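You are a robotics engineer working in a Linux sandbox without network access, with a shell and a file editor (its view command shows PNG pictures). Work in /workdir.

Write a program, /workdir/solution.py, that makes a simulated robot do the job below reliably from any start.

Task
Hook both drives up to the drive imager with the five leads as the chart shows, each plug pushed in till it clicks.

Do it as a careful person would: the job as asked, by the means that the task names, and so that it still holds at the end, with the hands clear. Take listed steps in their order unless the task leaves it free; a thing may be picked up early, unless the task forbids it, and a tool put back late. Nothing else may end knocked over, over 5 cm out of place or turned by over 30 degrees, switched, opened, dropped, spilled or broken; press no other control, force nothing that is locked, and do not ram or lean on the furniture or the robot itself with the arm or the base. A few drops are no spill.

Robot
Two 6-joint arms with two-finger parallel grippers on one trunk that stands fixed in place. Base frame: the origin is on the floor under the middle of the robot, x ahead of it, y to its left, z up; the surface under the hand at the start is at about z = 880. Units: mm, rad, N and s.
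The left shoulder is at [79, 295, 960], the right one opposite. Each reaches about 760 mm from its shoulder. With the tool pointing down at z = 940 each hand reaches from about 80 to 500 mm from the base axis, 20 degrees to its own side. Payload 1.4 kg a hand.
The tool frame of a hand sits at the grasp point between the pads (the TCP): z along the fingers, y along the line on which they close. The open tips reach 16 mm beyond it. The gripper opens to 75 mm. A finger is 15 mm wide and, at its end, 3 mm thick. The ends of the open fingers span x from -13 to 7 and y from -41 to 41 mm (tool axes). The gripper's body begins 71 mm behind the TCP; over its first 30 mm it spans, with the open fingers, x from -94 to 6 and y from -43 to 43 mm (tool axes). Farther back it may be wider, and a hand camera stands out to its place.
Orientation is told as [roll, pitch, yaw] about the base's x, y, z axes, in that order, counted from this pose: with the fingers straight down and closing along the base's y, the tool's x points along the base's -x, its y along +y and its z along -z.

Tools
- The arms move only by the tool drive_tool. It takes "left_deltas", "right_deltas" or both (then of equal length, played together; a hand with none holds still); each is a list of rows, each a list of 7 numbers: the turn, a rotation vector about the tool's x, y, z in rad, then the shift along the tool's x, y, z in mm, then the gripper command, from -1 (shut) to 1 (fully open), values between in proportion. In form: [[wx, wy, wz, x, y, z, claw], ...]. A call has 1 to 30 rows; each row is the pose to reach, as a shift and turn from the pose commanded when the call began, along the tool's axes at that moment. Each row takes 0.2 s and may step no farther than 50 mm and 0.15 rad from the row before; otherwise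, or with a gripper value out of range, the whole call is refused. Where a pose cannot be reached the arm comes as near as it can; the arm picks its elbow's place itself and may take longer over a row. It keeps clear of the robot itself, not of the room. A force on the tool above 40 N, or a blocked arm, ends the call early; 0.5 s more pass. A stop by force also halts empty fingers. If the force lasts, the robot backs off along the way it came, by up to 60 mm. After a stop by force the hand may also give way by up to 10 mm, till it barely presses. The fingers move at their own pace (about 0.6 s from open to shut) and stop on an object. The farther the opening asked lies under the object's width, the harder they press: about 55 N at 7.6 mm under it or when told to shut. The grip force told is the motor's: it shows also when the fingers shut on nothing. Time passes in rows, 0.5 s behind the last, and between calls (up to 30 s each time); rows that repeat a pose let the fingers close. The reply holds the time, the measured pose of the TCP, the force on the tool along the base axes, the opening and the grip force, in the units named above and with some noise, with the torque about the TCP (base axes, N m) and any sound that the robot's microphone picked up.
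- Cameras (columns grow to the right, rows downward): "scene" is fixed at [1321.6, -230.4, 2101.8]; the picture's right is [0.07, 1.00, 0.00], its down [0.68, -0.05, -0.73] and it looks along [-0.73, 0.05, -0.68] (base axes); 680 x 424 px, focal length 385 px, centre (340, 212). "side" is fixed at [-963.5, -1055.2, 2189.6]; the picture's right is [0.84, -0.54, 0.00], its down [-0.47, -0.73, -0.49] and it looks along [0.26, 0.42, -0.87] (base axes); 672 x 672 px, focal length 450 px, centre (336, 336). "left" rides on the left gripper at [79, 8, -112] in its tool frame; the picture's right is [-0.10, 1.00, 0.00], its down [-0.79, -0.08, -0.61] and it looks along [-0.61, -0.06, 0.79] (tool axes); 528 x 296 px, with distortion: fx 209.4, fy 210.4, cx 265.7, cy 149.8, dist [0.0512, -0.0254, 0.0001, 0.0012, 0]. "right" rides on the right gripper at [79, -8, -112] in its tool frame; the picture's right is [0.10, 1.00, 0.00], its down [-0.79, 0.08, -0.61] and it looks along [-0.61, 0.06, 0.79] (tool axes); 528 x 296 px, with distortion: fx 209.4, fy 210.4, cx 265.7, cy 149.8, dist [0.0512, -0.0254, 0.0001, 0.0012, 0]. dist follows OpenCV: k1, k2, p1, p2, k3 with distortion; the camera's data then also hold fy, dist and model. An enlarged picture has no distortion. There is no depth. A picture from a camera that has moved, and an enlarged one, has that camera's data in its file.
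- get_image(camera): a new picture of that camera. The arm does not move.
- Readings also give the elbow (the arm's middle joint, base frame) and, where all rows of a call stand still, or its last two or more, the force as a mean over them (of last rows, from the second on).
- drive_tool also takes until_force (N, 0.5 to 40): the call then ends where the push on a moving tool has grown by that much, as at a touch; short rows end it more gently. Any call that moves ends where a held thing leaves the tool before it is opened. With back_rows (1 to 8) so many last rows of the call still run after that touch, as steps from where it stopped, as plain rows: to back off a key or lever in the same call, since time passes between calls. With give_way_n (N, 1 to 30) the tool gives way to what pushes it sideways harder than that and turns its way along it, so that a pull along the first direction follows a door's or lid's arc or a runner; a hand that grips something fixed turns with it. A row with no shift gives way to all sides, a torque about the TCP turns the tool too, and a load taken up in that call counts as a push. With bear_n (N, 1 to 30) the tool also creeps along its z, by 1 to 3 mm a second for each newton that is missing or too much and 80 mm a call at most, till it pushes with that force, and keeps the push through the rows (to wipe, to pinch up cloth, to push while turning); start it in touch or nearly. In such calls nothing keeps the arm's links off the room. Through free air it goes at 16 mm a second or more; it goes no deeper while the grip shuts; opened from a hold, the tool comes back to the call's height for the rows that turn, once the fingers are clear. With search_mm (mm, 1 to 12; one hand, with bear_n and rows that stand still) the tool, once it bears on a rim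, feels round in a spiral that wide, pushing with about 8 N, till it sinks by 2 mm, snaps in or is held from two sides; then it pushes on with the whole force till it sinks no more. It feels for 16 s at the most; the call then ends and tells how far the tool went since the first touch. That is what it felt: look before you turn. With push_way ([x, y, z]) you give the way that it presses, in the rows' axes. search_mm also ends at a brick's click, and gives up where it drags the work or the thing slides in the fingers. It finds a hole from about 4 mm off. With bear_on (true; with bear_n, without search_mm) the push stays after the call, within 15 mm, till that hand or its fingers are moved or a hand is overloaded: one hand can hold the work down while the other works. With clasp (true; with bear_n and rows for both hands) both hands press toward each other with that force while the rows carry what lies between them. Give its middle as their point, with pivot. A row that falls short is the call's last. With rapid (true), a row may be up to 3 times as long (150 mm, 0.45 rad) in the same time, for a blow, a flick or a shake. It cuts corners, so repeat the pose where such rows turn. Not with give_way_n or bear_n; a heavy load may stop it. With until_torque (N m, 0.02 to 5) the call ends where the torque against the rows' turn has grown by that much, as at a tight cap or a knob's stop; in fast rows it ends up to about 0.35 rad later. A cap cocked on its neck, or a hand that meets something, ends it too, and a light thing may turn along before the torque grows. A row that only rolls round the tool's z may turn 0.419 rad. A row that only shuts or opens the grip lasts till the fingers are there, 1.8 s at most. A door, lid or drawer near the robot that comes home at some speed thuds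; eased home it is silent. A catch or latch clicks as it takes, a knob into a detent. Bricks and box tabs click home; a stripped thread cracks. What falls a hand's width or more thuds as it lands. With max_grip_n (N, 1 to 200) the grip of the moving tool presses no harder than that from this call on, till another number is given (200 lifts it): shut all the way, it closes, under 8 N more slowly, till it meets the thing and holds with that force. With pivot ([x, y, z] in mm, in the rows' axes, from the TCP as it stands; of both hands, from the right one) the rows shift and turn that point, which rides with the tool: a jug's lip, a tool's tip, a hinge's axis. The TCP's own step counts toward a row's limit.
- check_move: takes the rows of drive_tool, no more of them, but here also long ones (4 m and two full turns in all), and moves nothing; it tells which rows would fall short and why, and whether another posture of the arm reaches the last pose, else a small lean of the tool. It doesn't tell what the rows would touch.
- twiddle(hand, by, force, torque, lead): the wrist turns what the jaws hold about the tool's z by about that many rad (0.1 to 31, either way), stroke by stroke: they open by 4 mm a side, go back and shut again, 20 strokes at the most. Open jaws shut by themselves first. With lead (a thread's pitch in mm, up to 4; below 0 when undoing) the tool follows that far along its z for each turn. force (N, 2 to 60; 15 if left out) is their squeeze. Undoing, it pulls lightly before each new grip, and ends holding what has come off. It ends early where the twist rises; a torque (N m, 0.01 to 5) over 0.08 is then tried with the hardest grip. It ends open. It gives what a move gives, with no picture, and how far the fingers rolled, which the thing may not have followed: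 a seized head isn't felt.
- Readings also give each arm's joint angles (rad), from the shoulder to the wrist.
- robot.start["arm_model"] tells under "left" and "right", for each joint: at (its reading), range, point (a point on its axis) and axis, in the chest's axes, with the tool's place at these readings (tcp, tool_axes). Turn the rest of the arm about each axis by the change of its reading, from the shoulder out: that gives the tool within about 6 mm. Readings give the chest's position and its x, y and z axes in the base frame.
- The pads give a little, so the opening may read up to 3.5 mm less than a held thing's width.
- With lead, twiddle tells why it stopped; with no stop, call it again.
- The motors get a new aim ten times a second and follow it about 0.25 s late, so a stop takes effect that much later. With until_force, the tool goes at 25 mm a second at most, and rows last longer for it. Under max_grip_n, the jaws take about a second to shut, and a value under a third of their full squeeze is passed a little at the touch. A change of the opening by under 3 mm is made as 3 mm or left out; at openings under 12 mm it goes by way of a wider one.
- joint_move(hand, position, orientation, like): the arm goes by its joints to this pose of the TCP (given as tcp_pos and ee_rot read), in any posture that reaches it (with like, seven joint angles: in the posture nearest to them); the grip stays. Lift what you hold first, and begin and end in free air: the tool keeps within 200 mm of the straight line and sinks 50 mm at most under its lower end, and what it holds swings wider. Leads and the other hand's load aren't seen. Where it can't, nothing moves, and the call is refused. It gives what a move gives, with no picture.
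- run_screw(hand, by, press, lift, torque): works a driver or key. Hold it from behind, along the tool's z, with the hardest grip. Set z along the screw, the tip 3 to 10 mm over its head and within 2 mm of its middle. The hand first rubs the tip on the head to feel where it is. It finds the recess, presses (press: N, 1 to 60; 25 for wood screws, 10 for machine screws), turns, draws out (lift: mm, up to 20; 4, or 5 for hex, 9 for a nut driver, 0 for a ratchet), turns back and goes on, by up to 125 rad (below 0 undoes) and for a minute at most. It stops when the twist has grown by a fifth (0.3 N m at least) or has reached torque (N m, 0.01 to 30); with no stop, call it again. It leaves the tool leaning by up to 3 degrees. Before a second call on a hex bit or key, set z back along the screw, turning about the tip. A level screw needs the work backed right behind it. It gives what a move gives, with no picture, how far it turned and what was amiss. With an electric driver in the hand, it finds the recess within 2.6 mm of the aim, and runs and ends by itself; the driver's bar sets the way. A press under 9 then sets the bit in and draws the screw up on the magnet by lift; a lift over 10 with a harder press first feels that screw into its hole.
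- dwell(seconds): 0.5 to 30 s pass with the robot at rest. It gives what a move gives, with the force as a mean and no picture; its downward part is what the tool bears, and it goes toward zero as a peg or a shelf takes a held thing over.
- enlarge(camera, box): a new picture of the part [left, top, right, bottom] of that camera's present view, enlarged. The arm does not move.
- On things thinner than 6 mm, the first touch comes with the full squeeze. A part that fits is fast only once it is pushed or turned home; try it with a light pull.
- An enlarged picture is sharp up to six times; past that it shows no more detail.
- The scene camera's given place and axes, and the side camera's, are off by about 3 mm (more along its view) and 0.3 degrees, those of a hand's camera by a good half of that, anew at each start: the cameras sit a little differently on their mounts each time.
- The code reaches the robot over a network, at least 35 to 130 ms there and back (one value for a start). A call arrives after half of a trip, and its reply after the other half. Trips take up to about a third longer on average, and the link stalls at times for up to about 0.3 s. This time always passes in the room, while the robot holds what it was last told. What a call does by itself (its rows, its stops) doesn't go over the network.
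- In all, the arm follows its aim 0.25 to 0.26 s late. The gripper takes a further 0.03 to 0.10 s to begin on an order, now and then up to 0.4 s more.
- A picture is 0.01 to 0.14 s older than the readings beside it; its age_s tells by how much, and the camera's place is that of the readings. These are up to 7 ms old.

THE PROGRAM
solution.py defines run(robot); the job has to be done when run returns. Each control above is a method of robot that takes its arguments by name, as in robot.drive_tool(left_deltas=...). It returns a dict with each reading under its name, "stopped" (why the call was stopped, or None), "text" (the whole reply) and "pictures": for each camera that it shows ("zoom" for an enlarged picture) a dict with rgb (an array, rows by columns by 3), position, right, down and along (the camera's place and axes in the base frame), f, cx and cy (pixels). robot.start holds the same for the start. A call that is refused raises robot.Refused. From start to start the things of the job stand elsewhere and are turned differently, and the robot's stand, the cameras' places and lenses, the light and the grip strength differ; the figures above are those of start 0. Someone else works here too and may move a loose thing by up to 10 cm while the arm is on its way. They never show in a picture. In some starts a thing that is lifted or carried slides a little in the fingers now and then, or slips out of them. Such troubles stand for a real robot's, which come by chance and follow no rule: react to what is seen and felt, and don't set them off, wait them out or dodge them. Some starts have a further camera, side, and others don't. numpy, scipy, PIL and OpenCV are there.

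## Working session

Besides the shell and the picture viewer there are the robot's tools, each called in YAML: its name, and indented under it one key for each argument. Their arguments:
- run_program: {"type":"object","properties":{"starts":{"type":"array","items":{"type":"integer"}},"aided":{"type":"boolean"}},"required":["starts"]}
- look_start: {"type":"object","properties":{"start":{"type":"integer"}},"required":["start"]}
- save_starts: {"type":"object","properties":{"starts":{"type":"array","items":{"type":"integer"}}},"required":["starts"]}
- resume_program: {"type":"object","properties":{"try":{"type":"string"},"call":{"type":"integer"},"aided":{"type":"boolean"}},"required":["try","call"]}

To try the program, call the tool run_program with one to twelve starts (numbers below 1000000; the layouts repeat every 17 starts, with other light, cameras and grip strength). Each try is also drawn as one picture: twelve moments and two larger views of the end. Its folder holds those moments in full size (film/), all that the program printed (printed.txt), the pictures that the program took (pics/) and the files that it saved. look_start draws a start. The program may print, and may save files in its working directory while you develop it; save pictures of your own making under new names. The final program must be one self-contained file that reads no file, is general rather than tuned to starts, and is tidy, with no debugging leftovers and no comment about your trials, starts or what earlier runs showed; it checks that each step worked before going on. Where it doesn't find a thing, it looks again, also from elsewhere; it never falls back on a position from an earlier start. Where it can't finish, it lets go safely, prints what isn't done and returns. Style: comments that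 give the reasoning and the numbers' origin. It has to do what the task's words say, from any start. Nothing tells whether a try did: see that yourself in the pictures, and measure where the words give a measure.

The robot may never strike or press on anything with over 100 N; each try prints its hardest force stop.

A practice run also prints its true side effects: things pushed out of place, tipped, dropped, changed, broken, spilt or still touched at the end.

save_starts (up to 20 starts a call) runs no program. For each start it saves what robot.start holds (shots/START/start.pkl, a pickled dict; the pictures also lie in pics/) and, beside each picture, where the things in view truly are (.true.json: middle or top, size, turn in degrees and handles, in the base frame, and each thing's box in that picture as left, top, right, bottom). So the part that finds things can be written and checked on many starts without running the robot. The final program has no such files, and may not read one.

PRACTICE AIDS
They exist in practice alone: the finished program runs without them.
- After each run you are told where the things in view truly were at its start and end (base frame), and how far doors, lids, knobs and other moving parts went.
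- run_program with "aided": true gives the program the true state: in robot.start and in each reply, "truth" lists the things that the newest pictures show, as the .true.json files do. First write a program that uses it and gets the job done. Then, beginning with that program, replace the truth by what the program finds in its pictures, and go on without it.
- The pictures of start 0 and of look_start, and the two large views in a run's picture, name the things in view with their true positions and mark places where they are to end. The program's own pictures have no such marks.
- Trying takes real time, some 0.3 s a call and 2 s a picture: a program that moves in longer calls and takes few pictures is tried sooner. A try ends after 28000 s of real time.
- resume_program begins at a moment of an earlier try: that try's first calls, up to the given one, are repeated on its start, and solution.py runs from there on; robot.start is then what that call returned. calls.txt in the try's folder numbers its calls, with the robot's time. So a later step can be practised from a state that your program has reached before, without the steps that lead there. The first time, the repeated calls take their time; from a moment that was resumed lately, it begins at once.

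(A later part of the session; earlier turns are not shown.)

```bash
cd /workdir; cat src/b2_plug.py src/b3_plan.py
```

```text
# ---------------------------------------------------------------- the plugs

# A plug's frame lies in the middle of its body, x toward its tip, z across its flat faces.
KIND = {"yellow": "power", "red": "data", "blue": "data", "green": "serial"}
WIDTH = {"power": 24.0, "data": 15.0, "serial": 12.0}
TIP = {"power": (19.2, 3.5), "data": (10.5, 3.2), "serial": (7.5, 6.0)}
HALF_BODY, THICKNESS, TIP_LENGTH, BOOT_LENGTH, CHAMFER = 14.0, 11.0, 7.0, 8.0, 1.5
BOOT_RADII, CORD_RADIUS = (4.0, 3.0), 2.0
# The way from the mat's hue to each lead's, and how far along it a pixel is half in.
HUE = {"blue": ((-0.2, 0.98), 0.16), "green": ((-0.6, -0.8), 0.36),
       "red": ((0.99, 0.1), 0.62), "yellow": ((0.1, -0.99), 0.62)}


def hue_of(rgb):
    """ln(red / green) and ln(blue / green): shade doesn't change them, a colour cast only adds to them."""
    return np.log((rgb[..., ::2] + 6.0) / (rgb[..., 1:2] + 6.0))


def mat_hue(rgb):
    """The hue that this camera gives the blue mat, which fills most of the picture's upper third."""
    hue = hue_of(rgb[:len(rgb) // 3]).reshape(-1, 2)
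    middle = np.array([-0.19, 0.10])
    for radius in (0.2, 0.1, 0.05):
        near = np.linalg.norm(hue - middle, axis=1) < radius
        middle = np.median(hue[near], axis=0) if near.any() else middle
    return middle.astype(np.float32)


def colour_maps(rgb, mat):
    """How surely (0 to 1) each pixel has each lead's colour, is black, or shows the mat."""
    hue = hue_of(rgb) - mat
    a, b = hue[..., 0], hue[..., 1]
    sector = {"blue": b > 0.6 * a, "green": (a < 0) & (b < 0.2 * a),
              "red": b > -0.7 * a, "yellow": (a > 0) & (b < -0.9 * a)}
    maps = {colour: np.clip(hue @ np.array(way, np.float32) / half - 0.5, 0, 1) * sector[colour]
            for colour, (way, half) in HUE.items()}
    maps["mat"] = np.clip(2 - np.hypot(a, b) / 0.06, 0, 1)
    bare = maps["mat"] > 0.5
    level = np.median(rgb[bare].max(1)) if bare.mean() > 0.05 else 130.0
    maps["black"] = np.clip(np.log(level / (rgb.max(2) + 1)) - 0.3, 0, 1).astype(np.float32)
    return maps


def plug_parts(kind):
    """The corners of three convex solids: boot, body and tip."""
    signs = np.array([(x, y, z) for x in (-1, 1) for y in (-1, 1) for z in (-1, 1)])
    half = np.array([HALF_BODY, WIDTH[kind] / 2, THICKNESS / 2])
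    body = np.vstack([signs * (half - CHAMFER * (1 - e)) for e in np.eye(3)])
    tip = signs * np.r_[TIP_LENGTH, TIP[kind]] / 2 + [HALF_BODY + TIP_LENGTH / 2, 0, 0]
    boot = np.array([(x, r * np.cos(a), r * np.sin(a)) for a in np.arange(10) * np.pi / 5
                     for x, r in zip((-HALF_BODY, -HALF_BODY - BOOT_LENGTH), BOOT_RADII)])
    return boot, body, tip


PARTS = {kind: plug_parts(kind) for kind in WIDTH}
# The ways in which a plug can rest (flat, on its side, across a cord): its roll, its height over
# the lowest that this roll allows, how unsure such a guess is (rad and mm), and a handicap.
RESTS = [(0, 0, (0.1, 0.06, 0.3, 5, 5, 1.5), 0.0), (np.pi / 2, 0, (0.1, 0.3, 0.06, 5, 1.5, 5), 0.08),
         (0, 2.5, (0.35, 0.25, 0.3, 5, 5, 2), 0.12)]


def plug_outline(view, plug, kind):
    """Points on the plug's visible outlines (its own frame), their pixels, the inward normals
    there, and which of them belong to the coloured body."""
    to_camera = inv(view.camera) @ plug
    eye = inv(to_camera)[:3, 3]
    order = (0, 1, 2) if eye[0] < -HALF_BODY else (2, 1, 0) if eye[0] > HALF_BODY else (1, 0, 2)
    mm = view.f / max(to_camera[2, 3], 1)
    found, nearer = [], []
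    for k in order:
        corners = PARTS[kind][k]
        uv = view.pixels(apply(to_camera, corners))
        ring = cv2.convexHull(uv.astype(np.float32), returnPoints=False).ravel()
        side = uv[np.roll(ring, -1)] - uv[ring]
        length = np.linalg.norm(side, axis=1) + 1e-9
        inward = side[:, ::-1] * [-1, 1] / length[:, None]
        ends = np.cumsum(length)
        run = np.arange(0.5 * mm, ends[-1], mm)
        i = np.searchsorted(ends, run)
        share = ((ends[i] - run) / length[i])[:, None]
        points = corners[ring][i] * share + corners[np.roll(ring, -1)][i] * (1 - share)
        pixels = view.pixels(apply(to_camera, points))
        keep = points[:, 0] > -HALF_BODY - BOOT_LENGTH + 0.5       # the cord leaves there
        for start, normal in nearer:
            keep &= ((pixels[:, None] - start) * normal).sum(2).min(1) < -0.5 * mm
        nearer.append((uv[ring], inward))
        found.append(np.c_[points, pixels, inward[i], np.full(len(i), k == 1)][keep])
    points, pixels, inward, coloured = np.split(np.vstack(found), [3, 5, 7], axis=1)
    return points, pixels, inward, coloured[:, 0] > 0


def fit_plug(view, colour, plug, spread, reach_mm=3.0):
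    """Refine a plug's pose on its outlines. spread is the covariance of the guess's error (a twist
    in its own frame). Gives the pose and the share of the outline that was found."""
    stiffness, error = np.linalg.inv(spread), np.zeros(6)
    mm = view.f / max(apply(inv(view.camera), plug[:3, 3])[2], 1)
    noise = max(0.5, 0.15 * mm)
    for reach in np.maximum(mm * np.geomspace(reach_mm, 0.6, 6), 2.0):
        now = plug @ twist(error)
        points, uv, inward, coloured = plug_outline(view, now, KIND[colour])
        # The maps tell which edge is the plug's, the picture itself tells exactly where it is.
        gate = np.where(coloured[:, None], *(rises(view.maps[c], uv, inward, reach, 2) for c in (colour, "black")))
        contrast = np.linalg.norm(rises(view.soft, uv, inward, reach), axis=2)
        offset, rise = nearest_peaks(np.clip(2 * gate - 0.2, 0, 1) * np.sqrt(contrast))
        usable = view.inside(uv) & (rise > 0.8)
        to_camera = inv(view.camera) @ now
        grad = normal_flow(view, apply(to_camera, points), inward)[:, 3:] @ to_camera[:3, :3]
        J, change = np.c_[np.cross(points, grad), grad], np.zeros(6)
        for scale in np.array([2.0, 1.4, 1.0, 1.0]) * max(reach / 4, noise):
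            miss = offset - J @ change
            weight = usable / (1 + (miss / scale) ** 2) ** 2 / scale**2 / 3
            change = np.linalg.solve(J.T @ (J * weight[:, None]) + stiffness,
                                     J.T @ (weight * offset) - stiffness @ error)
        error = untwist(twist(error) @ twist(change))
    return plug @ twist(error), np.mean(usable & (np.abs(miss) < 2.2 * noise))


def lying(x, y, yaw, kind, roll=0.0):
    """The pose of a plug that rests on the bench."""
    return pose(turn("ZX", [yaw, roll]), (x, y, (WIDTH[kind] * abs(np.sin(roll)) + THICKNESS * abs(np.cos(roll))) / 2))


def cord_leaves(view, colour, plug):
    """How much more of the lead's colour lies behind the boot than ahead of the tip (-1 to 1)."""
    def most(x):
        across = [[(x * (HALF_BODY + 8 + d), y, -1) for y in np.linspace(-d, d, 7) / 2] for d in (3, 5, 8, 11)]
        return sample(view.maps[colour], view.project(apply(plug, across))).max(1).mean()
    return most(-1) - most(1)


def plug_at(view, colour, near, slack=11):
    """The plug of this colour that lies within slack (mm) of a point: its pose and how well it fits."""
    kind, mm = KIND[colour], view.f / apply(inv(view.camera), near)[2]
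    maps = [cv2.GaussianBlur(view.maps[c], (0, 0), 0.8 * mm) for c in (colour, "black")]
    shifts = np.stack(np.meshgrid(*[np.arange(-slack, slack + 0.1, 1.6)] * 2), -1).reshape(-1, 2) * mm
    guesses = []
    for yaw in np.arange(24) * np.pi / 12:
        plug = lying(*near[:2], yaw, kind)
        _, uv, inward, coloured = plug_outline(view, plug, kind)
        inner, outer = (np.where(coloured[:, None], *(sample(m, (uv + d * mm * inward)[:, None] + shifts) for m in maps))
                        for d in (1.5, -1.5))
        score = (inner - outer).mean(0)
        middle = view.on_level(view.project(plug[:3, 3]) + shifts[score.argmax()], plug[2, 3])
        if np.isfinite(middle).all():
            guesses.append((score.max() + 0.2 * cord_leaves(view, colour, lying(*middle[:2], yaw, kind)), yaw, middle))
    best = (None, 0.0)
    if guesses:
        _, yaw, middle = max(guesses, key=lambda guess: guess[0])
        for roll, raised, spread, handicap in RESTS:
            guess = shift(z=raised) @ lying(*middle[:2], yaw, kind, roll)
            guess[:3, 3] = view.on_level(view.project(middle), guess[2, 3])
            plug, share = fit_plug(view, colour, guess, np.diag(np.square(spread)), 4)
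            if share - handicap > best[1]:
                best = plug, share
    return best


# ---------------------------------------------------------------- what lies on the bench

CELL = 1.5
GRID = np.dstack(np.meshgrid(np.arange(-310, 290, CELL), np.arange(-520, 560, CELL), indexing="ij"))
COARSEST = 3.0                           # mm a pixel at which a cord can still be seen
CORD_LENGTH, STRIDE = 300.0, 6.0         # from boot to boot, and the step in which it is traced
UPSTAND_Y = -470.0                       # the board that stands 40 mm beyond the mat's right edge


def cells_in(x, y):
    """A mask of the plan's cells within these two ranges."""
    return (GRID[..., 0] > x[0]) & (GRID[..., 0] < x[1]) & (GRID[..., 1] > y[0]) & (GRID[..., 1] < y[1])


def read_plan(plan, points):
    cells = (np.asarray(points)[..., :2] - GRID[0, 0]) / CELL
    return ndimage.map_coordinates(plan, np.moveaxis(cells, -1, 0), order=1, mode="nearest")


def disc(radius):
    return cv2.getStructuringElement(cv2.MORPH_ELLIPSE, (2 * round(radius / CELL) + 1,) * 2)


def distance_to(mask):
    return ndimage.distance_transform_edt(~mask) * CELL if mask.any() else np.full(mask.shape, 999.0)


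class Loose:
    """A lead with one or two plugs lying on the bench, and the cord as traced from each."""

    def __init__(self, colour, plugs, cords):
        self.colour, self.plugs, self.cords = colour, plugs, cords
        bodies = [apply(plug, [(x, y * WIDTH[KIND[colour]] / 2, 0) for x in (-14, 0, 18) for y in (-1, 0, 1)])
                  for plug in plugs]
        self.points = np.vstack([*cords, *(body[:, :2] for body in bodies)])
        self.middle = np.mean([plug[:2, 3] for plug in plugs], axis=0)

    def gap_to(self, points):
        return np.linalg.norm(np.asarray(points)[..., None, :2] - self.points, axis=-1).min(-1)

    def lies_in(self, x, y):
        return np.any(np.all((self.points > (x[0], y[0])) & (self.points < (x[1], y[1])), axis=1))


class Plan:
    """The bench from above, put together from the sharpest pictures of each place."""

    def __init__(self, seated):
        self.seated = seated             # the corners of the plugs that are in their sockets
        self.views, self.source = [], np.zeros(GRID.shape[:2], int)
        self.grain = np.full(GRID.shape[:2], COARSEST, np.float32)
        self.maps = {name: np.zeros_like(self.grain) for name in (*HUE, "mat")}

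    def add(self, view, hidden):
        hidden = cv2.dilate(np.maximum(hidden, view.covered_by(DEVICES + self.seated)), np.ones((5, 5)))
        for name in self.maps:
            view.maps[name] *= 1 - hidden
        points = apply(inv(view.camera), np.insert(GRID, 2, CORD_RADIUS, axis=2))
        uv = view.pixels(points)
        seen = view.inside(uv) & (points[..., 2] > 20) & (sample(hidden, uv) < 0.5)
        grain = np.sqrt(np.maximum(points[..., 2], 0) ** 3 / view.camera[2, 3]) / view.f
        # A plug is cut off at a picture's border, so another picture is preferred there.
        grain = np.minimum(grain + 1.0 * (distance_to(~seen) < 25), np.maximum(grain, COARSEST - 0.1))
        better = seen & (grain < self.grain)
        self.grain[better], self.source[better] = grain[better], len(self.views)
        for name, plan in self.maps.items():
            plan[better] = sample(view.maps[name], uv)[better]
        self.views.append(view)
        self.seen = self.grain < COARSEST
        # The mat with the leads on it: 25 mm fill even two plugs side by side; its rim is left out.
        bare = np.uint8((self.maps["mat"] > 0.5) | ~self.seen)
        self.mat = self.seen & (cv2.erode(cv2.dilate(bare, disc(25)), disc(29)) > 0)

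    def heights(self):
        """How high what stands on each cell reaches, with 4 mm to spare all round."""
        tall = self.seen & ~self.mat & cells_in((-200, 999), (UPSTAND_Y + 50, 999))
        heights = np.where(tall | (GRID[..., 1] < UPSTAND_Y), 340.0, 0.0).astype(np.float32)
        for corners in DEVICES + self.seated:
            x, y, z = np.sort(corners, axis=0)[[0, -1]].T
            heights = np.maximum(heights, np.float32(z[1] + 4) * cells_in(x, y))
        return cv2.dilate(heights, disc(4))

    def plugs(self, colour):
        """The plugs of this colour that lie on the mat, the best seen first."""
        # Only a plug's body holds a disc of 4.2 mm radius: the cords are 4 mm thick.
        room = distance_to(self.maps[colour] * self.mat < 0.5)
        found = []
        for _ in range(8):
            cell = np.unravel_index(room.argmax(), room.shape)
            if room[cell] < 4.2:
                break
            near, view = np.linalg.norm(GRID - GRID[cell], axis=2) < 14, self.views[self.source[cell]]
            middle = view.project(np.append(GRID[near & (room > 0.8 * room[cell])].mean(0), CORD_RADIUS))
            plug, share = plug_at(view, colour, view.on_level(middle, THICKNESS / 2))
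            room[near] = 0
            if share > 0.55 and all(np.linalg.norm((plug - other)[:3, 3]) > 8 for _, other in found):
                found.append((share, plug))
                room[np.linalg.norm(GRID - plug[:2, 3], axis=2) < 16] = 0
        return [plug for _, plug in sorted(found, key=lambda pair: -pair[0])]

    def follow(self, colour, plug):
        """The cord from this plug's boot on, as far as it can be seen: the best of many paths
        that grow by a stride at a time, keep to its colour and bend little."""
        ridge = np.where(self.mat, np.minimum(cv2.GaussianBlur(self.maps[colour], (0, 0), 0.8), 0.8) - 0.15, -0.03)
        paths = apply(plug, [[(-HALF_BODY - BOOT_LENGTH, 0, 0)]])[..., :2]
        ways, scores, bends = np.array([heading(plug) + np.pi]), np.zeros(1), np.linspace(-0.4, 0.4, 9)
        best = 0.0, paths[0]
        for _ in range(int(CORD_LENGTH / STRIDE)):
            ways = (ways[:, None] + bends).ravel()
            parent = np.repeat(np.arange(len(paths)), len(bends))
            step = STRIDE * np.c_[np.cos(ways), np.sin(ways)]
            ends = paths[parent, -1] + step
            scores = ((scores[:, None] - 1.5 * bends**2).ravel()
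                      + (read_plan(ridge, ends) + read_plan(ridge, ends - step / 2)) / 2)
            order = np.argsort(-scores)
            _, first = np.unique(np.round(np.c_[ends / 2, ways / 0.15])[order], axis=0, return_index=True)
            keep = order[np.sort(first)[:300]]
            paths = np.append(paths[parent[keep]], ends[keep, None], axis=1)
            ways, scores = ways[keep], scores[keep]
            if scores[0] > best[0]:
                best = scores[0], paths[0]
        return best[1]

    def loose(self, colour):
        """The leads of this colour that have a plug on the mat."""
        traced = [(plug, self.follow(colour, plug)) for plug in self.plugs(colour)]
        for k, (plug, cord) in enumerate(traced):
            if len(cord) < 4:        # a boot and a tip look alike where something hides the cord
                plug = plug @ pose(turn("y" if abs(plug[2, 1]) > 0.7 else "z", np.pi))
                traced[k] = max(traced[k], (plug, self.follow(colour, plug)), key=lambda t: len(t[1]))
        traced.sort(key=lambda t: -len(t[1]))
        leads = []
        while traced:
            plug, cord = traced.pop(0)
            # Two plugs are of one lead if the cords traced from them meet.
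            gaps = [np.linalg.norm(cord[:, None] - other, axis=2).min() for _, other in traced]
            partner = [traced.pop(np.argmin(gaps))] if gaps and min(gaps) < 60 else []
            leads.append(Loose(colour, *zip((plug, cord), *partner)))
        return leads

    def clearance(self, but=None):
        """Each cell's distance to the nearest lead, loose or plugged in, but for one."""
        taken = np.zeros(GRID.shape[:2], bool)
        for colour in HUE:
            cells = (self.maps[colour] > 0.3) & self.mat
            if but and colour == but.colour:
                cells[cells] = but.gap_to(GRID[cells]) > 16
            taken |= cells
        for corners in self.seated:
            taken |= cells_in(*np.sort(corners, axis=0)[[0, -1]].T[:2])
        return distance_to(taken)

    def lies_on(self, upper, lower):
        """Whether one lead hides more of another, along that one's middle line, than the other way round."""
        def hides(a, b):
            line = np.vstack([cord[:-1] + np.diff(cord, axis=0) * t for cord in b.cords for t in np.arange(4) / 4])
            line = line[a.gap_to(line) < 8]
            return np.clip(read_plan(self.maps[a.colour] - self.maps[b.colour], line) - 0.2, 0, 1).sum()
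        return hides(upper, lower) > 0.3 + hides(lower, upper)
```

```bash
cd /workdir; cat src/c_arm.py
```

```text
# ---------------------------------------------------------------- one arm

# The finger's pad in the tool's x and z, from its outline in the hand camera's picture.
PAD = np.array([(7, 15), (-5, 15), (-15, 2), (-25, -15), (-36, -35), (-94, -62), (10, -62)], float)
LENS = {"f": 209.4, "centre": np.array([265.7, 149.8]), "size": np.array([528, 296])}
BENCH_Z = 740.0
FIRST_SPREAD = np.array([0.04, 0.02, 0.02, 0.05, 0.05, 0.05, 20, 20, 10, 1.5, 1.5, 1.5])
DRIFT = np.r_[np.full(3, 0.001), np.full(3, 0.002), np.full(3, 0.3), np.zeros(3)]   # from look to look
PLAY = np.r_[np.full(3, 0.005), np.full(3, 1.0)]   # what sag and backlash add to the camera's pose


def hand_points(opening):
    """Points on the fingers, the gripper's body and the camera (tool frame)."""
    pad = np.vstack([np.linspace(a, b, 6) for a, b in zip(PAD, np.roll(PAD, -1, axis=0))])
    fingers = [(x, side * y, z) for x, z in pad for side in (1, -1)
               for y in (opening / 2, opening / 2 + 3 + 0.36 * (15 - z))]
    body = block(np.linspace(-94, 10, 5), np.linspace(-55, 55, 5), (-71, -130, -200))
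    return np.vstack([fingers, body, block((65, 95), (-24, 24), (-127, -97))])


def keeps_clear(heights, tool, opening):
    points = apply(tool, hand_points(opening))
    return np.all(points[:, 2] > read_plan(heights, points) - 5)


class Arm:
    """Moves one hand in the bench frame and learns, from pictures of the devices, how its
    readings differ from where it truly is."""

    def __init__(self, robot, side):
        self.robot, self.side, self.sign = robot, side, 1 if side == "left" else -1
        self.reply = robot.start
        self.told, self.in_step = self.read(), True     # the last command, and whether it is known exactly
        self.opening = self.reply[side + "_width"]
        self.mount = inv(self.read()) @ camera_pose(robot.start["pictures"][side])
        # Errors of the six joint readings (rad), the bench origin in the base frame and the
        # camera's error on its mount (mm), with their covariance.
        self.errors = np.zeros(12)
        self.spread = np.diag(FIRST_SPREAD**2)
        self.play = np.eye(4)            # what these left unexplained at the last look (tool frame)
        self.mat = None
        self.aim = np.array([0.0, 0.7])  # how far beside a socket to aim: the joints' friction lands a plug low

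    def get(self, name):
        return np.array(self.reply[f"{self.side}_{name}"])

    def read(self):
        return pose(turn("xyz", self.get("ee_rot")) @ DOWN, self.get("tcp_pos"))

    def true_from(self, read):
        return shift(*-self.errors[6:9]) @ forward(self.sign, inverse(self.sign, read)[0] + self.errors[:6]) @ self.play

    def joints_for(self, tool):
        q, stretch = inverse(self.sign, shift(*self.errors[6:9]) @ tool @ inv(self.play))
        return q - self.errors[:6], stretch

    def read_for(self, tool):
        return forward(self.sign, self.joints_for(tool)[0])

    def tool(self):
        return self.true_from(self.read())

    def camera_on_tool(self):
        return shift(*self.errors[9:]) @ self.mount

    def slack(self, tool):
        """How far inside the arm's reach a pose lies (rad; 250 mm of stretch count as one)."""
        q, stretch = self.joints_for(tool)
        return min((q - JOINT_LOW).min(), (JOINT_HIGH - q).min(), (MOST_STRETCH - stretch) / 250)

    def eased(self, tool):
        """The pose with its fingers leant outward as far as the wrist's range and the reach ask."""
        x, y, _ = tool[:3, 3] + self.errors[6:9] - arm_root(self.sign)
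        axis = np.array([y, -x, 0]) / np.hypot(x, y)
        for _ in range(12):
            q, stretch = self.joints_for(tool)
            excess = max((q[3] - JOINT_HIGH[3]) / 2, (stretch - MOST_STRETCH) / 300)
            if excess <= 0:
                break
            tool = pose(Rotation.from_rotvec(axis * min(excess + 0.002, 0.1)).as_matrix() @ tool[:3, :3], tool[:3, 3])
        return tool

    def rows_between(self, start, goal, speed):
        """Readings along a straight line, the wrist's joints turning evenly, within a row's limits."""
        q0, q1 = self.joints_for(start)[0], self.joints_for(goal)[0]
        count = 1
        while True:
            rows = [self.read_for(self.eased(pose(self.true_from(forward(self.sign, q0 + (q1 - q0) * share))[:3, :3],
                                                  (start + (goal - start) * share)[:3, 3])))
                    for share in np.linspace(0, 1, count + 1)[1:-1]] + [self.read_for(goal)]
            steps = np.array([untwist(inv(a) @ b) for a, b in zip([self.read_for(start)] + rows, rows)])
            pace = max(np.linalg.norm(steps[:, :3], axis=1).max() / 0.13, np.linalg.norm(steps[:, 3:], axis=1).max() / 42)
            if pace <= speed or count > 200:
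                return rows
            count = int(np.ceil(count * pace / speed))

    def move(self, *goals, opening=None, hold=1, speed=1.0, smooth=False):
        """Pass through these poses and hold the last for some rows. False if the arm didn't get there."""
        goals = [self.true_from(self.told), *map(self.eased, goals)]
        if any(self.slack(goal) < -0.08 for goal in goals[1:]):
            log("OUT OF REACH", [round(self.slack(goal), 2) for goal in goals], pstr(goals[-1]))  #dbg
            return False
        path = [row for start, goal in zip(goals, goals[1:]) for row in self.rows_between(start, goal, speed)]
        if smooth:    # a mean over 4 rows, one swing of a hanging lead, doesn't set it swinging
            joints = np.array([inverse(self.sign, T)[0] for T in [self.told] * 3 + path + path[-1:] * 3])
            path = [forward(self.sign, joints[k:k + 4].mean(0)) for k in range(len(joints) - 3)]
        self.opening = self.opening if opening is None else opening
        return self.drive(path + [self.read_for(goals[-1])] * hold)

    def drive(self, reads, **options):
        """Send a row for each of these readings. False if the robot stopped or refused."""
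        for first in range(0, len(reads), 30):
            part = reads[first:first + 30]
            try:
                self.reply = self.robot.drive_tool(**self.rows(part), **options)
            except self.robot.Refused as e:
                log("REFUSED", e)  #dbg
                return False
            self.told = part[-1]
            if self.reply["stopped"]:
                log("STOP", self.reply["stopped"])  #dbg
                self.told, self.in_step = self.read(), False
                return False
        return True

    def rows(self, reads):
        claw = float(self.opening / 37.5 - 1)
        return {self.side + "_deltas": [[*map(float, untwist(inv(self.told) @ T)), claw] for T in reads]}

    def free_of_itself(self, *tools):
        """Whether the robot's own body lets the hand pass through these poses."""
        try:
            reply = self.robot.check_move(**self.rows([self.read_for(self.eased(T)) for T in tools]))
        except self.robot.Refused:
            return False
        if "would fall short" in reply["text"]: log("   check:", reply["text"][:150])  #dbg
        return "would fall short" not in reply["text"]

    def travel(self, *goals, **options):
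        """Move into free air. Rows count from the last command, which isn't known after a stop or
        a row that fell short: a move by the joints to where the hand is makes it known again."""
        arrived = self.move(*goals, **options)
        if np.linalg.norm((self.told - self.read())[:3, 3]) > 16:
            log("FELL SHORT", (self.told - self.read())[:3, 3])  #dbg
            self.told, self.in_step, arrived = self.read(), False, False
        if not self.in_step and self.tool()[2, 3] > 70:
            log("RESYNC", (self.told - self.read())[:3, 3])  #dbg
            self.told = self.read()
            try:
                self.reply = self.robot.joint_move(hand=self.side, position=self.get("tcp_pos").tolist(),
                                                   orientation=self.get("ee_rot").tolist(),
                                                   like=self.get("joint angles").tolist())
                self.in_step = not self.reply["stopped"]
            except self.robot.Refused:
                pass
        return arrived

    def touch_down(self, tool, beyond=0.0):
        """Go down to a pose, or this far beyond it, unless the fingers touch before: in free air the
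        force reads under 4 N. Friction leaves the hand up to 10 mm behind its command, the more the
        farther out it is. Tells how far above the pose it ends."""
        lag = (self.true_from(self.told) - self.tool())[:3, 3]
        aim = shift(*lag[:2], np.clip(lag[2], -3, 0) + 1) @ tool
        step = np.linalg.norm((self.told[:3, 3] - arm_root(self.sign))[:2]) / 120
        moving = self.move(*(shift(z=z) @ aim for z in (16, 11, 8, 6, 4, 2, 0)), speed=0.3)
        for _ in range(5):
            log("    short", round(self.tool()[2, 3] - tool[2, 3], 1), (self.tool() - tool)[:2, 3], "F", self.get("wrist_force"))  #dbg
            if not moving or self.tool()[2, 3] < tool[2, 3] - beyond + 1 or self.get("wrist_force")[2] > 4.5:
                break
            aim = shift(z=-step) @ aim
            moving = self.move(aim, speed=0.05)
        return self.tool()[2, 3] - tool[2, 3]

    def folded(self, outward):
        """Drawn in and raised: the whole hand is then more than 370 mm above the bench."""
        bearing = self.sign * outward
        place = arm_root(self.sign) + [190 * np.cos(bearing), 190 * np.sin(bearing), 180]
        return self.true_from(tool_pose(place, bearing, 0.6))

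    def park(self):
        """Fold the arm first and only then swing it, so that it passes over what stands by."""
        if np.linalg.norm((self.true_from(self.told) - self.folded(0.4))[:3, 3]) > 20:
            x, y, _ = self.told[:3, 3] - arm_root(self.sign)
            self.move(self.folded(max(0.0, self.sign * np.arctan2(y, x))), self.folded(0.4), opening=75, hold=0)

    def hidden_by_hand(self, view):
        """A mask of what the fingers and the gripper's body cover in this hand's picture."""
        inner = self.get("width") / 2 - 1.5
        fingers = [[(x + dx, side * y, z + 2) for x, z in PAD for dx in (2, -2)
                    for y in (inner, inner + 6.5 + 0.36 * (15 - z))] for side in (1, -1)]
        tool = view.camera @ inv(self.camera_on_tool())
        return view.covered_by(apply(tool, solid) for solid in fingers + [block((-96, 8), (-60, 60), (-75, -62))])

    def look(self, at=None, width=None):
        """A picture of the whole view, or of a patch this wide (mm) round a point."""
        box = np.r_[0, 0, LENS["size"]]
        if at is not None:
            point = apply(inv(self.tool() @ self.camera_on_tool()), at)
            half = LENS["size"] / 2 * np.clip(width * LENS["f"] / point[2] / LENS["size"][0], 1 / 6, 1)
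            middle = np.clip(LENS["centre"] + LENS["f"] * point[:2] / point[2], half, LENS["size"] - half)
            box = np.r_[middle - half, middle + half]
        picture = self.robot.enlarge(camera=self.side, box=[int(round(b)) for b in box])["pictures"]["zoom"]
        read = camera_pose(picture) @ inv(self.mount)
        view = View(picture, self.true_from(read) @ self.camera_on_tool(), self.mat)
        view.read = read
        return view

    def calibrate(self, views, hidden=()):
        """Pin pictures from one pose, the widest first, to the devices and learn from that. Tells
        whether the devices were recognised."""
        def camera(errors):
            tool = shift(*-errors[6:9]) @ forward(self.sign, joints + errors[:6])
            return tool @ shift(*errors[9:]) @ self.mount

        joints = inverse(self.sign, views[0].read)[0]
        expected = camera(self.errors)
        self.spread = self.spread + np.diag(DRIFT**2)
        J = np.array([untwist(inv(expected) @ camera(self.errors + d)) / 1e-4 for d in np.eye(12) * 1e-4]).T
        spread = J @ self.spread @ J.T + np.diag(PLAY**2)
        found, left = expected, spread
        for view in views:
            guess, view.camera = view.camera, found
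            mask = np.maximum(self.hidden_by_hand(view), view.covered_by(hidden))
            fit = fit_devices(view, left, mask, least=25 if found is expected else 10)
            view.camera = guess
            log("  cal fit", fit and round(fit[2], 2), fit and untwist(inv(found) @ fit[0]) * [57, 57, 57, 1, 1, 1])  #dbg
            if fit and fit[2] > 0.5:
                found, left = fit[0], np.linalg.inv(np.linalg.inv(left) + fit[1])
        if found is expected:
            log("calibrate failed", fit and fit[2])  #dbg
            return False
        # A Kalman filter's step.
        gain = self.spread @ J.T @ np.linalg.inv(spread)
        self.errors = self.errors + gain @ untwist(inv(expected) @ found)
        self.spread = self.spread - gain @ (spread - left) @ gain.T
        self.play = self.camera_on_tool() @ inv(camera(self.errors)) @ found @ inv(self.camera_on_tool())
        for view in views:
            view.camera = found
        return True

    def find_devices(self):
        """Look for the devices from above, from further places if need be."""
        for x, y, yaw in ((450, 170, 0.0), (450, 40, -0.3), (360, 170, 0.0), (480, 280, 0.0), (380, 20, -0.3)):
            self.errors, self.play, self.mat = np.r_[np.zeros(8), BENCH_Z, np.zeros(3)], np.eye(4), None
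            self.spread = np.diag(FIRST_SPREAD**2)
            self.move(tool_pose((x, self.sign * y, 230), self.sign * yaw, 0.0))
            view = self.look()
            x, y, yaw, score = labels_in(view)
            log("labels", self.side, x, y, yaw, score)  #dbg
            # A turn of the devices on the bench is the same as an error of the arm's first joint.
            root = arm_root(self.sign) * [1, 1, 0]
            self.errors[0], self.mat = self.sign * yaw, view.mat
            self.errors[6:9] = root + turn("z", -yaw) @ ([x, y, BENCH_Z] - root)
            if score > 0.25 and self.calibrate([self.look((20, 0, 40), 560)]):
                # A single view tells turns from shifts only poorly: stay open to the next ones.
                self.spread += np.diag(FIRST_SPREAD**2) / 16
                return True
        return False

    def look_over(self, plan, x, y):
        """Add a patch of 560 x 300 mm round this point to the plan. It is seen in the upper half of
        the picture, which the fingers don't hide; 260 mm is as high as they can point straight down."""
        for back in np.arange(x - 70, -210, -10):
            tool = self.eased(tool_pose((back, max(y, UPSTAND_Y + 110), 260), 0, 0))
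            camera = tool @ self.camera_on_tool()
            ray = camera[:3, :3] @ (0, -LENS["centre"][1] / LENS["f"], 1)
            if camera[0, 3] - ray[0] * camera[2, 3] / ray[2] < x - 130:
                break
        self.travel(tool, opening=75)
        self.calibrate([self.look()], plan.seated)
        for opening in (75, 14):     # what the fingers hide at one opening shows at the other
            if opening != self.opening:
                self.move(opening=opening, hold=2)
            view = self.look((x, y, 0), 560)
            plan.add(view, self.hidden_by_hand(view))
```

```bash
cd /workdir; cat src/d_skill.py
```

```text
# ---------------------------------------------------------------- carrying a lead by its cord

PLUG_LENGTH = BOOT_LENGTH + 2 * HALF_BODY + TIP_LENGTH
FINGER_TIP = 16.0
LANDING_X = -38.0          # where the hanging plugs touch down, clear of the devices' fronts
LAID_HALF = 36.0           # and how far to each side of the lead's middle


def lean_of(tool):
    return np.arccos(np.clip(-tool[2, 2], -1, 1))


class CordGrip:
    """A way to pinch a cord that runs this way at a point, this far along it from a plug."""

    def __init__(self, arm, point, way, yaw, along):
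        self.arm, self.point, self.way = arm, point, way
        self.longer = max(along, CORD_LENGTH - along)
        self.tool = tool_pose((*point, FINGER_TIP), yaw, 0)
        for _ in range(2):      # a leaning finger touches with its rear corner
            rot = arm.eased(pose(turn("z", yaw) @ DOWN, self.tool[:3, 3]))[:3, :3]
            self.tool = pose(rot, (*point, 0) - rot @ (1 + 6 * np.clip(-5 * rot[2, 0], -1, 1), 0, FINGER_TIP))
        self.cost = None

    def lay_path(self, y):
        """Over the site, down till the plugs touch, then back and down as fast as cord is paid out."""
        hanging = FINGER_TIP + self.longer + PLUG_LENGTH - 12
        end = -222 + 0.6 * max(0, self.longer - 180)      # a short end sticks out and lands beside the hand
        spots = [(LANDING_X, hanging + 65), (LANDING_X, hanging), (LANDING_X - 22, hanging - 12),
                 (LANDING_X - 65, hanging - 47), (end + 38, 70), (end, 21)]
        return [self.arm.eased(tool_pose((x, y, z), -self.arm.sign * np.pi / 2, 0)) for x, z in spots]


def cord_grips(arm, lead, plan, avoid, along=CORD_LENGTH / 2):
    """The ways in which this arm can take a lead about this far along its cord, the best first."""
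    heights, clearance, inland = plan.heights(), plan.clearance(lead), distance_to(~plan.mat)
    grips = []
    for cord in lead.cords:
        ways = np.unwrap(np.arctan2(*np.diff(cord, axis=0).T[::-1]))
        for k in range(7, min(len(cord) - 2, 27), 2):
            point, way = cord[k], ways[k - 1:k + 1].mean()
            room = read_plan(clearance, [point])[0]
            if room < 9 or read_plan(inland, [point])[0] < 3:
                continue
            for reverse, skew in itertools.product((0, np.pi), (0, 0.4, -0.4)):
                grip = CordGrip(arm, point, way, way + reverse + skew, k * STRIDE)
                lean, uneven = lean_of(grip.tool), abs(grip.tool[2, 1])
                if arm.slack(grip.tool) < -0.02 or lean > 0.7 or uneven > 0.22 or not keeps_clear(heights, grip.tool, 22):
                    continue
                # Laid with the same turn of its U, the lead keeps the same side up.
                same_side = wrap(-np.sign(ways[-1] - ways[0] + 1e-9) * np.pi / 2 + reverse)
                grip.cost = (0.08 * (k * STRIDE - along) ** 2 + 40 * lean + 100 * uneven + 25 * abs(skew)
                             + 6 * max(0, 16 - room) + 60 * (abs(same_side + arm.sign * np.pi / 2) > 1)
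                             + 80 * sum(np.linalg.norm(point - spot) < 30 for spot in avoid))
                grips.append(grip)
    # Grips at much the same place and turn stand or fall together, so one of each will do.
    distinct = {}
    for grip in sorted(grips, key=lambda grip: grip.cost):
        distinct.setdefault((*np.round(grip.point / 30), np.round(heading(grip.tool) / 1.2)), grip)
    return list(distinct.values())[:10]


def cord_offset(arm, colour, tool, point):
    """How far beside this point, along the fingers' closing line, the cord runs; None if it doesn't."""
    view = arm.look((*point, CORD_RADIUS), 130)
    across, along = tool[:2, 1] / np.linalg.norm(tool[:2, 1]), turn("z", np.pi / 2)[:2, :2] @ tool[:2, 1]
    steps = np.arange(-22, 22.1, 0.5)
    spots = point + steps[:, None, None] * across + np.array([-2, 0, 2])[:, None] * along
    found = sample(view.maps[colour], view.project(np.insert(spots, 2, CORD_RADIUS, axis=2))).mean(1)
    found = ndimage.uniform_filter1d(found, 9)
    best = (found - 0.01 * np.abs(steps)).argmax()
    log("   cord offset", steps[best], found[best])  #dbg
    return steps[best] * across if found[best] > 0.4 else None


def holds_cord(arm):
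    """A cord reads about 2 mm in the shut fingers, nothing 0, and two cords over 5."""
    return 0.8 < arm.get("width") < 4.0


def pinch(lead, grip):
    """Take a lead by its cord. The bench's height is unsure by 4 mm, so the fingers feel for it."""
    arm = grip.arm
    if arm.travel(shift(z=130) @ grip.tool, shift(z=30) @ grip.tool, opening=22):
        offset = cord_offset(arm, lead.colour, grip.tool, grip.point)
        if offset is not None:
            arm.touch_down(shift(*offset, 0) @ grip.tool, beyond=5); state(arm, "   down")  #dbg
            arm.move(opening=0, hold=4); state(arm, "   shut")  #dbg
            return holds_cord(arm) and arm.move(shift(z=12) @ arm.tool(), speed=0.3, hold=0)
    return False


def release_cord(arm):
    arm.move(opening=30, hold=2)
    here = arm.tool()
    arm.travel(shift(z=max(0, 130 - here[2, 3])) @ here)


def carry(lead, grip, y):
    """Lift a lead by its cord till the plugs hang, and lay it down with them facing the devices."""
    arm, path = grip.arm, grip.lay_path(y)
    # Rising toward the plugs lifts them from where they lie instead of dragging them.
    over = grip.point + 0.7 * (lead.middle - grip.point) * (lead.middle[0] < LANDING_X + 30)
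    top = tool_pose((over[0], max(over[1], UPSTAND_Y + 125), path[0][2, 3]), -arm.sign * np.pi / 2, 0)
    carried = (pinch(lead, grip)
               and arm.move(shift(z=25) @ arm.tool(), top, path[0], path[1], speed=0.6, smooth=True) and holds_cord(arm)
               and arm.move(*path[2:], speed=0.5))
    state(arm, "   laid")  #dbg
    release_cord(arm)
    return carried


def draw_path(grip):
    """Along the cord and toward the bench's front edge, 10 mm above the mat."""
    way = np.array([np.cos(grip.way) - 1.2, np.sin(grip.way)])
    end = np.maximum(grip.point + 55 * way / np.linalg.norm(way), (-240, UPSTAND_Y + 90))
    return grip.arm.eased(shift(*(end - grip.point), 10) @ grip.tool)


def draw_out(lead, grip):
    """Pull a plug by its own cord from where the fingers can't take it."""
    drawn = pinch(lead, grip) and grip.arm.move(draw_path(grip), speed=0.3)
    release_cord(grip.arm)
    return drawn


# ---------------------------------------------------------------- taking a plug and pushing it home

NOSE = HALF_BODY + TIP_LENGTH
TILTS = (0.5, 0.62, 0.38, 0.74, 0.26)
PUSHES = (18, 26, 32, 38)            # N; the robot stops at 40
HOME = 1.0                           # mm by which a plug may seem to stand out of its seat
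# The joints give like springs (N mm / rad): measured from the lag behind the command under load.
STIFFNESS = np.array([80, 80, 80, 10, 10, 10]) * 1000.0


def plug_grip(plug, tilt, reverse=False):
    """The tool's pose on a plug's rear half, which leaves 6 mm between fingers and device when it
    is home. The fingers end 4.5 mm under its middle: on a flat plug, that is 1 mm above the mat."""
    place = apply(plug, (-7, 0, 0))
    height = place[2] - 4.5 + 15 * np.cos(tilt) + 7 * abs(np.sin(tilt))
    return tool_pose((*place[:2], height), heading(plug) + reverse * np.pi, tilt)


def seat_of(y):
    """The pose of a plug that is home in the socket at y."""
    return shift(-HALF_BODY, y, SOCKET_Z)


def plug_solid(plug, kind, margin):
    half = np.array([-1, 1])
    return apply(plug, block((-HALF_BODY - BOOT_LENGTH - margin, NOSE + margin),
                             half * (WIDTH[kind] / 2 + margin), half * (THICKNESS / 2 + margin)))


def lies_flat(plug):
    """Shutting fingers roll a plug level from 30 degrees."""
    return abs(plug[2, 1]) < 0.5


def across(plug, kind):
    """How wide the plug is for level fingers."""
    return WIDTH[kind] if abs(plug[2, 1]) < 0.7 else THICKNESS


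def can_take(arm, tool, width, heights):
    return arm.slack(tool) > 0 and keeps_clear(heights, tool, width + 10)


def tilt_for(arm, plug, kind, y, heights):
    """The hand's tilt with which it can take this plug and push it into the socket at y, if any."""
    for tilt in TILTS:
        if can_take(arm, plug_grip(plug, tilt), WIDTH[kind], heights) and arm.slack(plug_grip(seat_of(y), tilt)) > 0.05:
            return tilt
    return None


def in_hand(arm, view, colour, held):
    """The plug's pose in the tool's frame, found anew from this guess; None if it isn't there."""
    tool = view.camera @ inv(arm.camera_on_tool())
    best = (None, 0.0)
    for turned, reach in ((0, 2), (0, 5), (0.3, 5), (-0.3, 5)):
        guess = tool @ held @ pose(turn("y", turned))
        spread = np.diag((np.array([0.02, 0.04, 0.02, 0.7, 0.4, 0.7]) * reach) ** 2)
        best = max(best, fit_plug(view, colour, guess, spread, reach), key=lambda fit: fit[1])
        if best[1] > 0.75:
            break
    if best[1] > 0.55:      # the first fit is held back by the guess
        best = fit_plug(view, colour, best[0], np.diag(np.array([0.04, 0.08, 0.04, 2, 1, 2]) ** 2), 1.5)
    log("    in hand", pstr(inv(tool) @ best[0]), round(best[1], 2))  #dbg
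    return inv(tool) @ best[0] if best[1] > 0.55 else None


def shut_on(arm, width):
    """Tells whether the fingers hold something this wide; if not, they open again. The pads give
    by about 1 mm, and a cord pinched along with a plug would add 3."""
    arm.move(opening=0, hold=3); state(arm, "   shut")  #dbg
    if -2.6 < arm.get("width") - width < 0.6:
        return True
    arm.move(opening=width + 10, hold=2)
    return False


def take_plug(arm, colour, plug, plan, *grip):
    """Pick a plug off the bench with this grip. Gives its pose in the tool's frame, or None."""
    width = across(plug, KIND[colour])
    tool = plug_grip(plug, *grip)
    if not arm.travel(shift(z=100) @ tool, shift(z=28) @ tool, opening=width + 22):
        return None
    # It may have been moved since the last look.
    arm.calibrate([arm.look()], plan.seated)
    found, share = plug_at(arm.look(plug[:3, 3], 100), colour, plug[:3, 3])
    log("   hover", found is not None and pstr(found), share)  #dbg
    if share > 0.55 and across(found, KIND[colour]) == width and abs(wrap(heading(found) - heading(plug))) < 0.4:
        tool = plug_grip(found, *grip)
        if keeps_clear(plan.heights(), tool, width + 8):
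            arm.opening = width + 10
            short = arm.touch_down(tool, beyond=1); state(arm, "   down")  #dbg
            held = inv(arm.tool()) @ found
            if short < 5.5 and shut_on(arm, width):
                # The pads centre it and turn it square to themselves.
                square = np.sign(held[1, :3]) * (np.abs(held[1, :3]) == np.abs(held[1, :3]).max())
                held[:3, :3] = held[:3, :3] @ Rotation.align_vectors([held[1, :3]], [square])[0].as_matrix()
                held[1, 3] = 0
                return held
    arm.travel(shift(z=100) @ tool)
    return None


def pressing(arm, plug, held, force):
    """The command (as a reading) that keeps the held plug in this pose while it presses on with a
    force: the joints are sent as far beyond their places as their springs give under it."""
    q = arm.joints_for(plug @ inv(held))[0]
    read = forward(arm.sign, q) @ held
    torques = jacobian(arm.sign, q, apply(read, (NOSE, 0, 0)))[3:].T @ read[:3, 0] * force
    return forward(arm.sign, q + torques / STIFFNESS)


class Insertion:
    """Brings a held plug to the socket at y and pushes it home."""

    def __init__(self, arm, colour, held, y, seated):
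        self.arm, self.colour, self.held, self.y, self.seated = arm, colour, held, y, seated
        self.aim = arm.aim
        self.miss = None
        self.stuck = False           # whether the socket holds the plug, though it hasn't clicked

    def goal(self, depth):
        return shift(depth - TIP_LENGTH, *self.aim) @ seat_of(self.y)

    def tool_at(self, depth):
        return self.goal(depth) @ inv(self.held)

    def depth(self):
        return apply(self.arm.tool() @ self.held, (NOSE, 0, 0))[0]

    def press(self, *forces):
        return [pressing(self.arm, self.goal(2), self.held, force) for force in forces]

    def sight(self):
        """See plug and socket from where the hand is; False if either isn't recognised. The plug's
        distance from the camera is unsure by 2 mm, so the miss is where the ray to its tip meets the device."""
        arm, mouth = self.arm, np.array([0, self.y, SOCKET_Z])
        close = arm.look(mouth - (10, 0, 0), 170)
        held = in_hand(arm, close, self.colour, self.held)
        if held is None:
            return False
        in_camera = inv(arm.camera_on_tool()) @ held
        # The fingers and the plugs hide much of a drive, so the imager has to be in view as well.
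        wide = arm.look(mouth * (1, 0.75, 1), 360)
        if not arm.calibrate([wide, close], self.seated + [plug_solid(close.camera @ in_camera, KIND[self.colour], 2)]):
            return False
        self.held = arm.camera_on_tool() @ in_camera
        tip = apply(close.camera @ in_camera, (NOSE, 0, 0))
        ray = tip - close.camera[:3, 3]
        self.miss = (tip - ray * (tip[0] - 0.7) / ray[0] - mouth)[1:]
        log("    tip", pstr(shift(*-mouth) @ close.camera @ in_camera @ shift(NOSE)), "miss", self.miss, "aim", self.aim, "tcp", arm.get("tcp_pos"))  #dbg
        return True

    def push_home(self):
        """Ever firmer pushes; tells whether the plug clicked. Each is kept under a second, after
        which the robot takes itself for blocked, and a rapid row allows for 12 N."""
        for force in PUSHES:
            ramp = list(np.linspace(8, force, 1 + int(np.ceil((force - 8) / 12))))
            self.arm.drive(self.press(*ramp, *ramp[::-1], 4), rapid=True)
            log("   push", force, self.arm.reply.get("heard"), round(self.depth(), 1), self.arm.get("wrist_force"))  #dbg
            if "snap" in str(self.arm.reply.get("heard")):
                return True
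        return False

    def back_off(self):
        """Draw the plug back gently; False if the socket holds it."""
        if self.arm.move(self.tool_at(-22), speed=0.6) and self.depth() < -6:
            return self.arm.move(self.tool_at(-13), speed=0.6)
        self.stuck = self.depth() > -6
        log("   stuck", self.depth())  #dbg
        return False

    def run(self):
        """Tells whether the plug is home."""
        arm, here = self.arm, self.arm.tool()
        # The cord is drawn along well before the plugs that are in, and over their cords.
        over = shift(z=36) @ self.tool_at(-16)
        rise = shift(np.clip(-45 - here[0, 3], -20, 0), 0, 22) @ here
        if not arm.move(rise, shift(z=over[2, 3] - rise[2, 3]) @ rise, shift(-20) @ over, over, self.tool_at(-13), speed=0.6):
            return False
        for _ in range(6):
            if not self.sight():
                return False
            # One unbroken run: started anew, the joints stick and jump. It ends leaning on with 4 N.
            rows = arm.rows_between(arm.true_from(arm.told), self.tool_at(-12), 0.5)
            arm.drive(rows + [arm.read_for(self.tool_at(d)) for d in (-9, -6, -3, 0, 2)] + self.press(1, 2.5, 4, 4))
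            seen = self.sight()
            if seen and self.depth() > -2.5 and np.abs(self.miss).max() < 1.4:
                if self.push_home():
                    arm.aim = (arm.aim + self.aim) / 2
                    return True
            elif seen:
                self.aim = np.clip(self.aim - 0.7 * np.clip(self.miss, -4, 4), -6, 6)
            # The joints' friction accounts for 10 mm at most: beyond that, the cord is caught.
            if not self.back_off() or np.abs(self.miss).max() > 10:
                return False
        return False


def let_go(arm, width):
    """Stop pressing, open a little, since other plugs are near, and rise."""
    here = arm.tool()
    arm.move(here, hold=0)
    arm.move(opening=width + 10, hold=3)
    arm.travel(here @ shift(z=-22), shift(-10, 0, 55) @ here @ shift(z=-22), speed=0.6)


def set_down(arm, width, tool):
    """Carry the held plug to where the tool has this pose, put it on the mat and rise."""
    if arm.get("width") > 1:
        here = arm.tool()
        clear = shift(np.clip(-60 - here[0, 3], -25, 0), 0, 0 if here[2, 3] > 40 else 20) @ here
        if arm.move(clear, shift(z=85 - clear[2, 3]) @ clear, shift(z=70) @ tool, shift(z=25) @ tool, speed=0.6):
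            arm.touch_down(shift(z=3) @ tool)
    let_go(arm, width)


def in_socket(view, colour, y):
    """How far the plug in the socket at y stands out of its seat; None if no plug is there."""
    spread = np.diag(np.square([0.02, 0.03, 0.03, 3, 0.4, 0.3]))
    plug, share = max((fit_plug(view, colour, shift(-out) @ seat_of(y), spread, 2.5) for out in (0, 3.5)),
                      key=lambda fit: fit[1])
    log("   in socket", colour, y, pstr(inv(seat_of(y)) @ plug), round(share, 2))  #dbg
    return -HALF_BODY - plug[0, 3] if share > 0.45 else None


def view_of_sockets(arm, y, seated, back=75):
    """A sharp picture from above of the sockets round y, pinned to the devices; None if that fails."""
    arm.travel(tool_pose((-back, y, 190), 0, 0), opening=75)
    views = [arm.look((0, 0.75 * y, SOCKET_Z), 480), arm.look((-10, y, SOCKET_Z), 180)]
    return views[1] if arm.calibrate(views, seated) else None


def push_again(arm, colour, y, out, seated):
    """Take a plug that stands out of its seat by this much, push it home and let go."""
    plug, width = shift(-out) @ seat_of(y), WIDTH[KIND[colour]]
    tool = plug_grip(plug, TILTS[0])
    arm.travel(shift(z=70) @ tool, shift(z=28) @ tool, opening=width + 12)
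    arm.touch_down(tool)
    if shut_on(arm, width):
        held = inv(arm.tool()) @ plug
        held[1, 3] = 0
        insertion = Insertion(arm, colour, held, y, seated)
        insertion.sight()
        insertion.push_home()
    let_go(arm, width)
```

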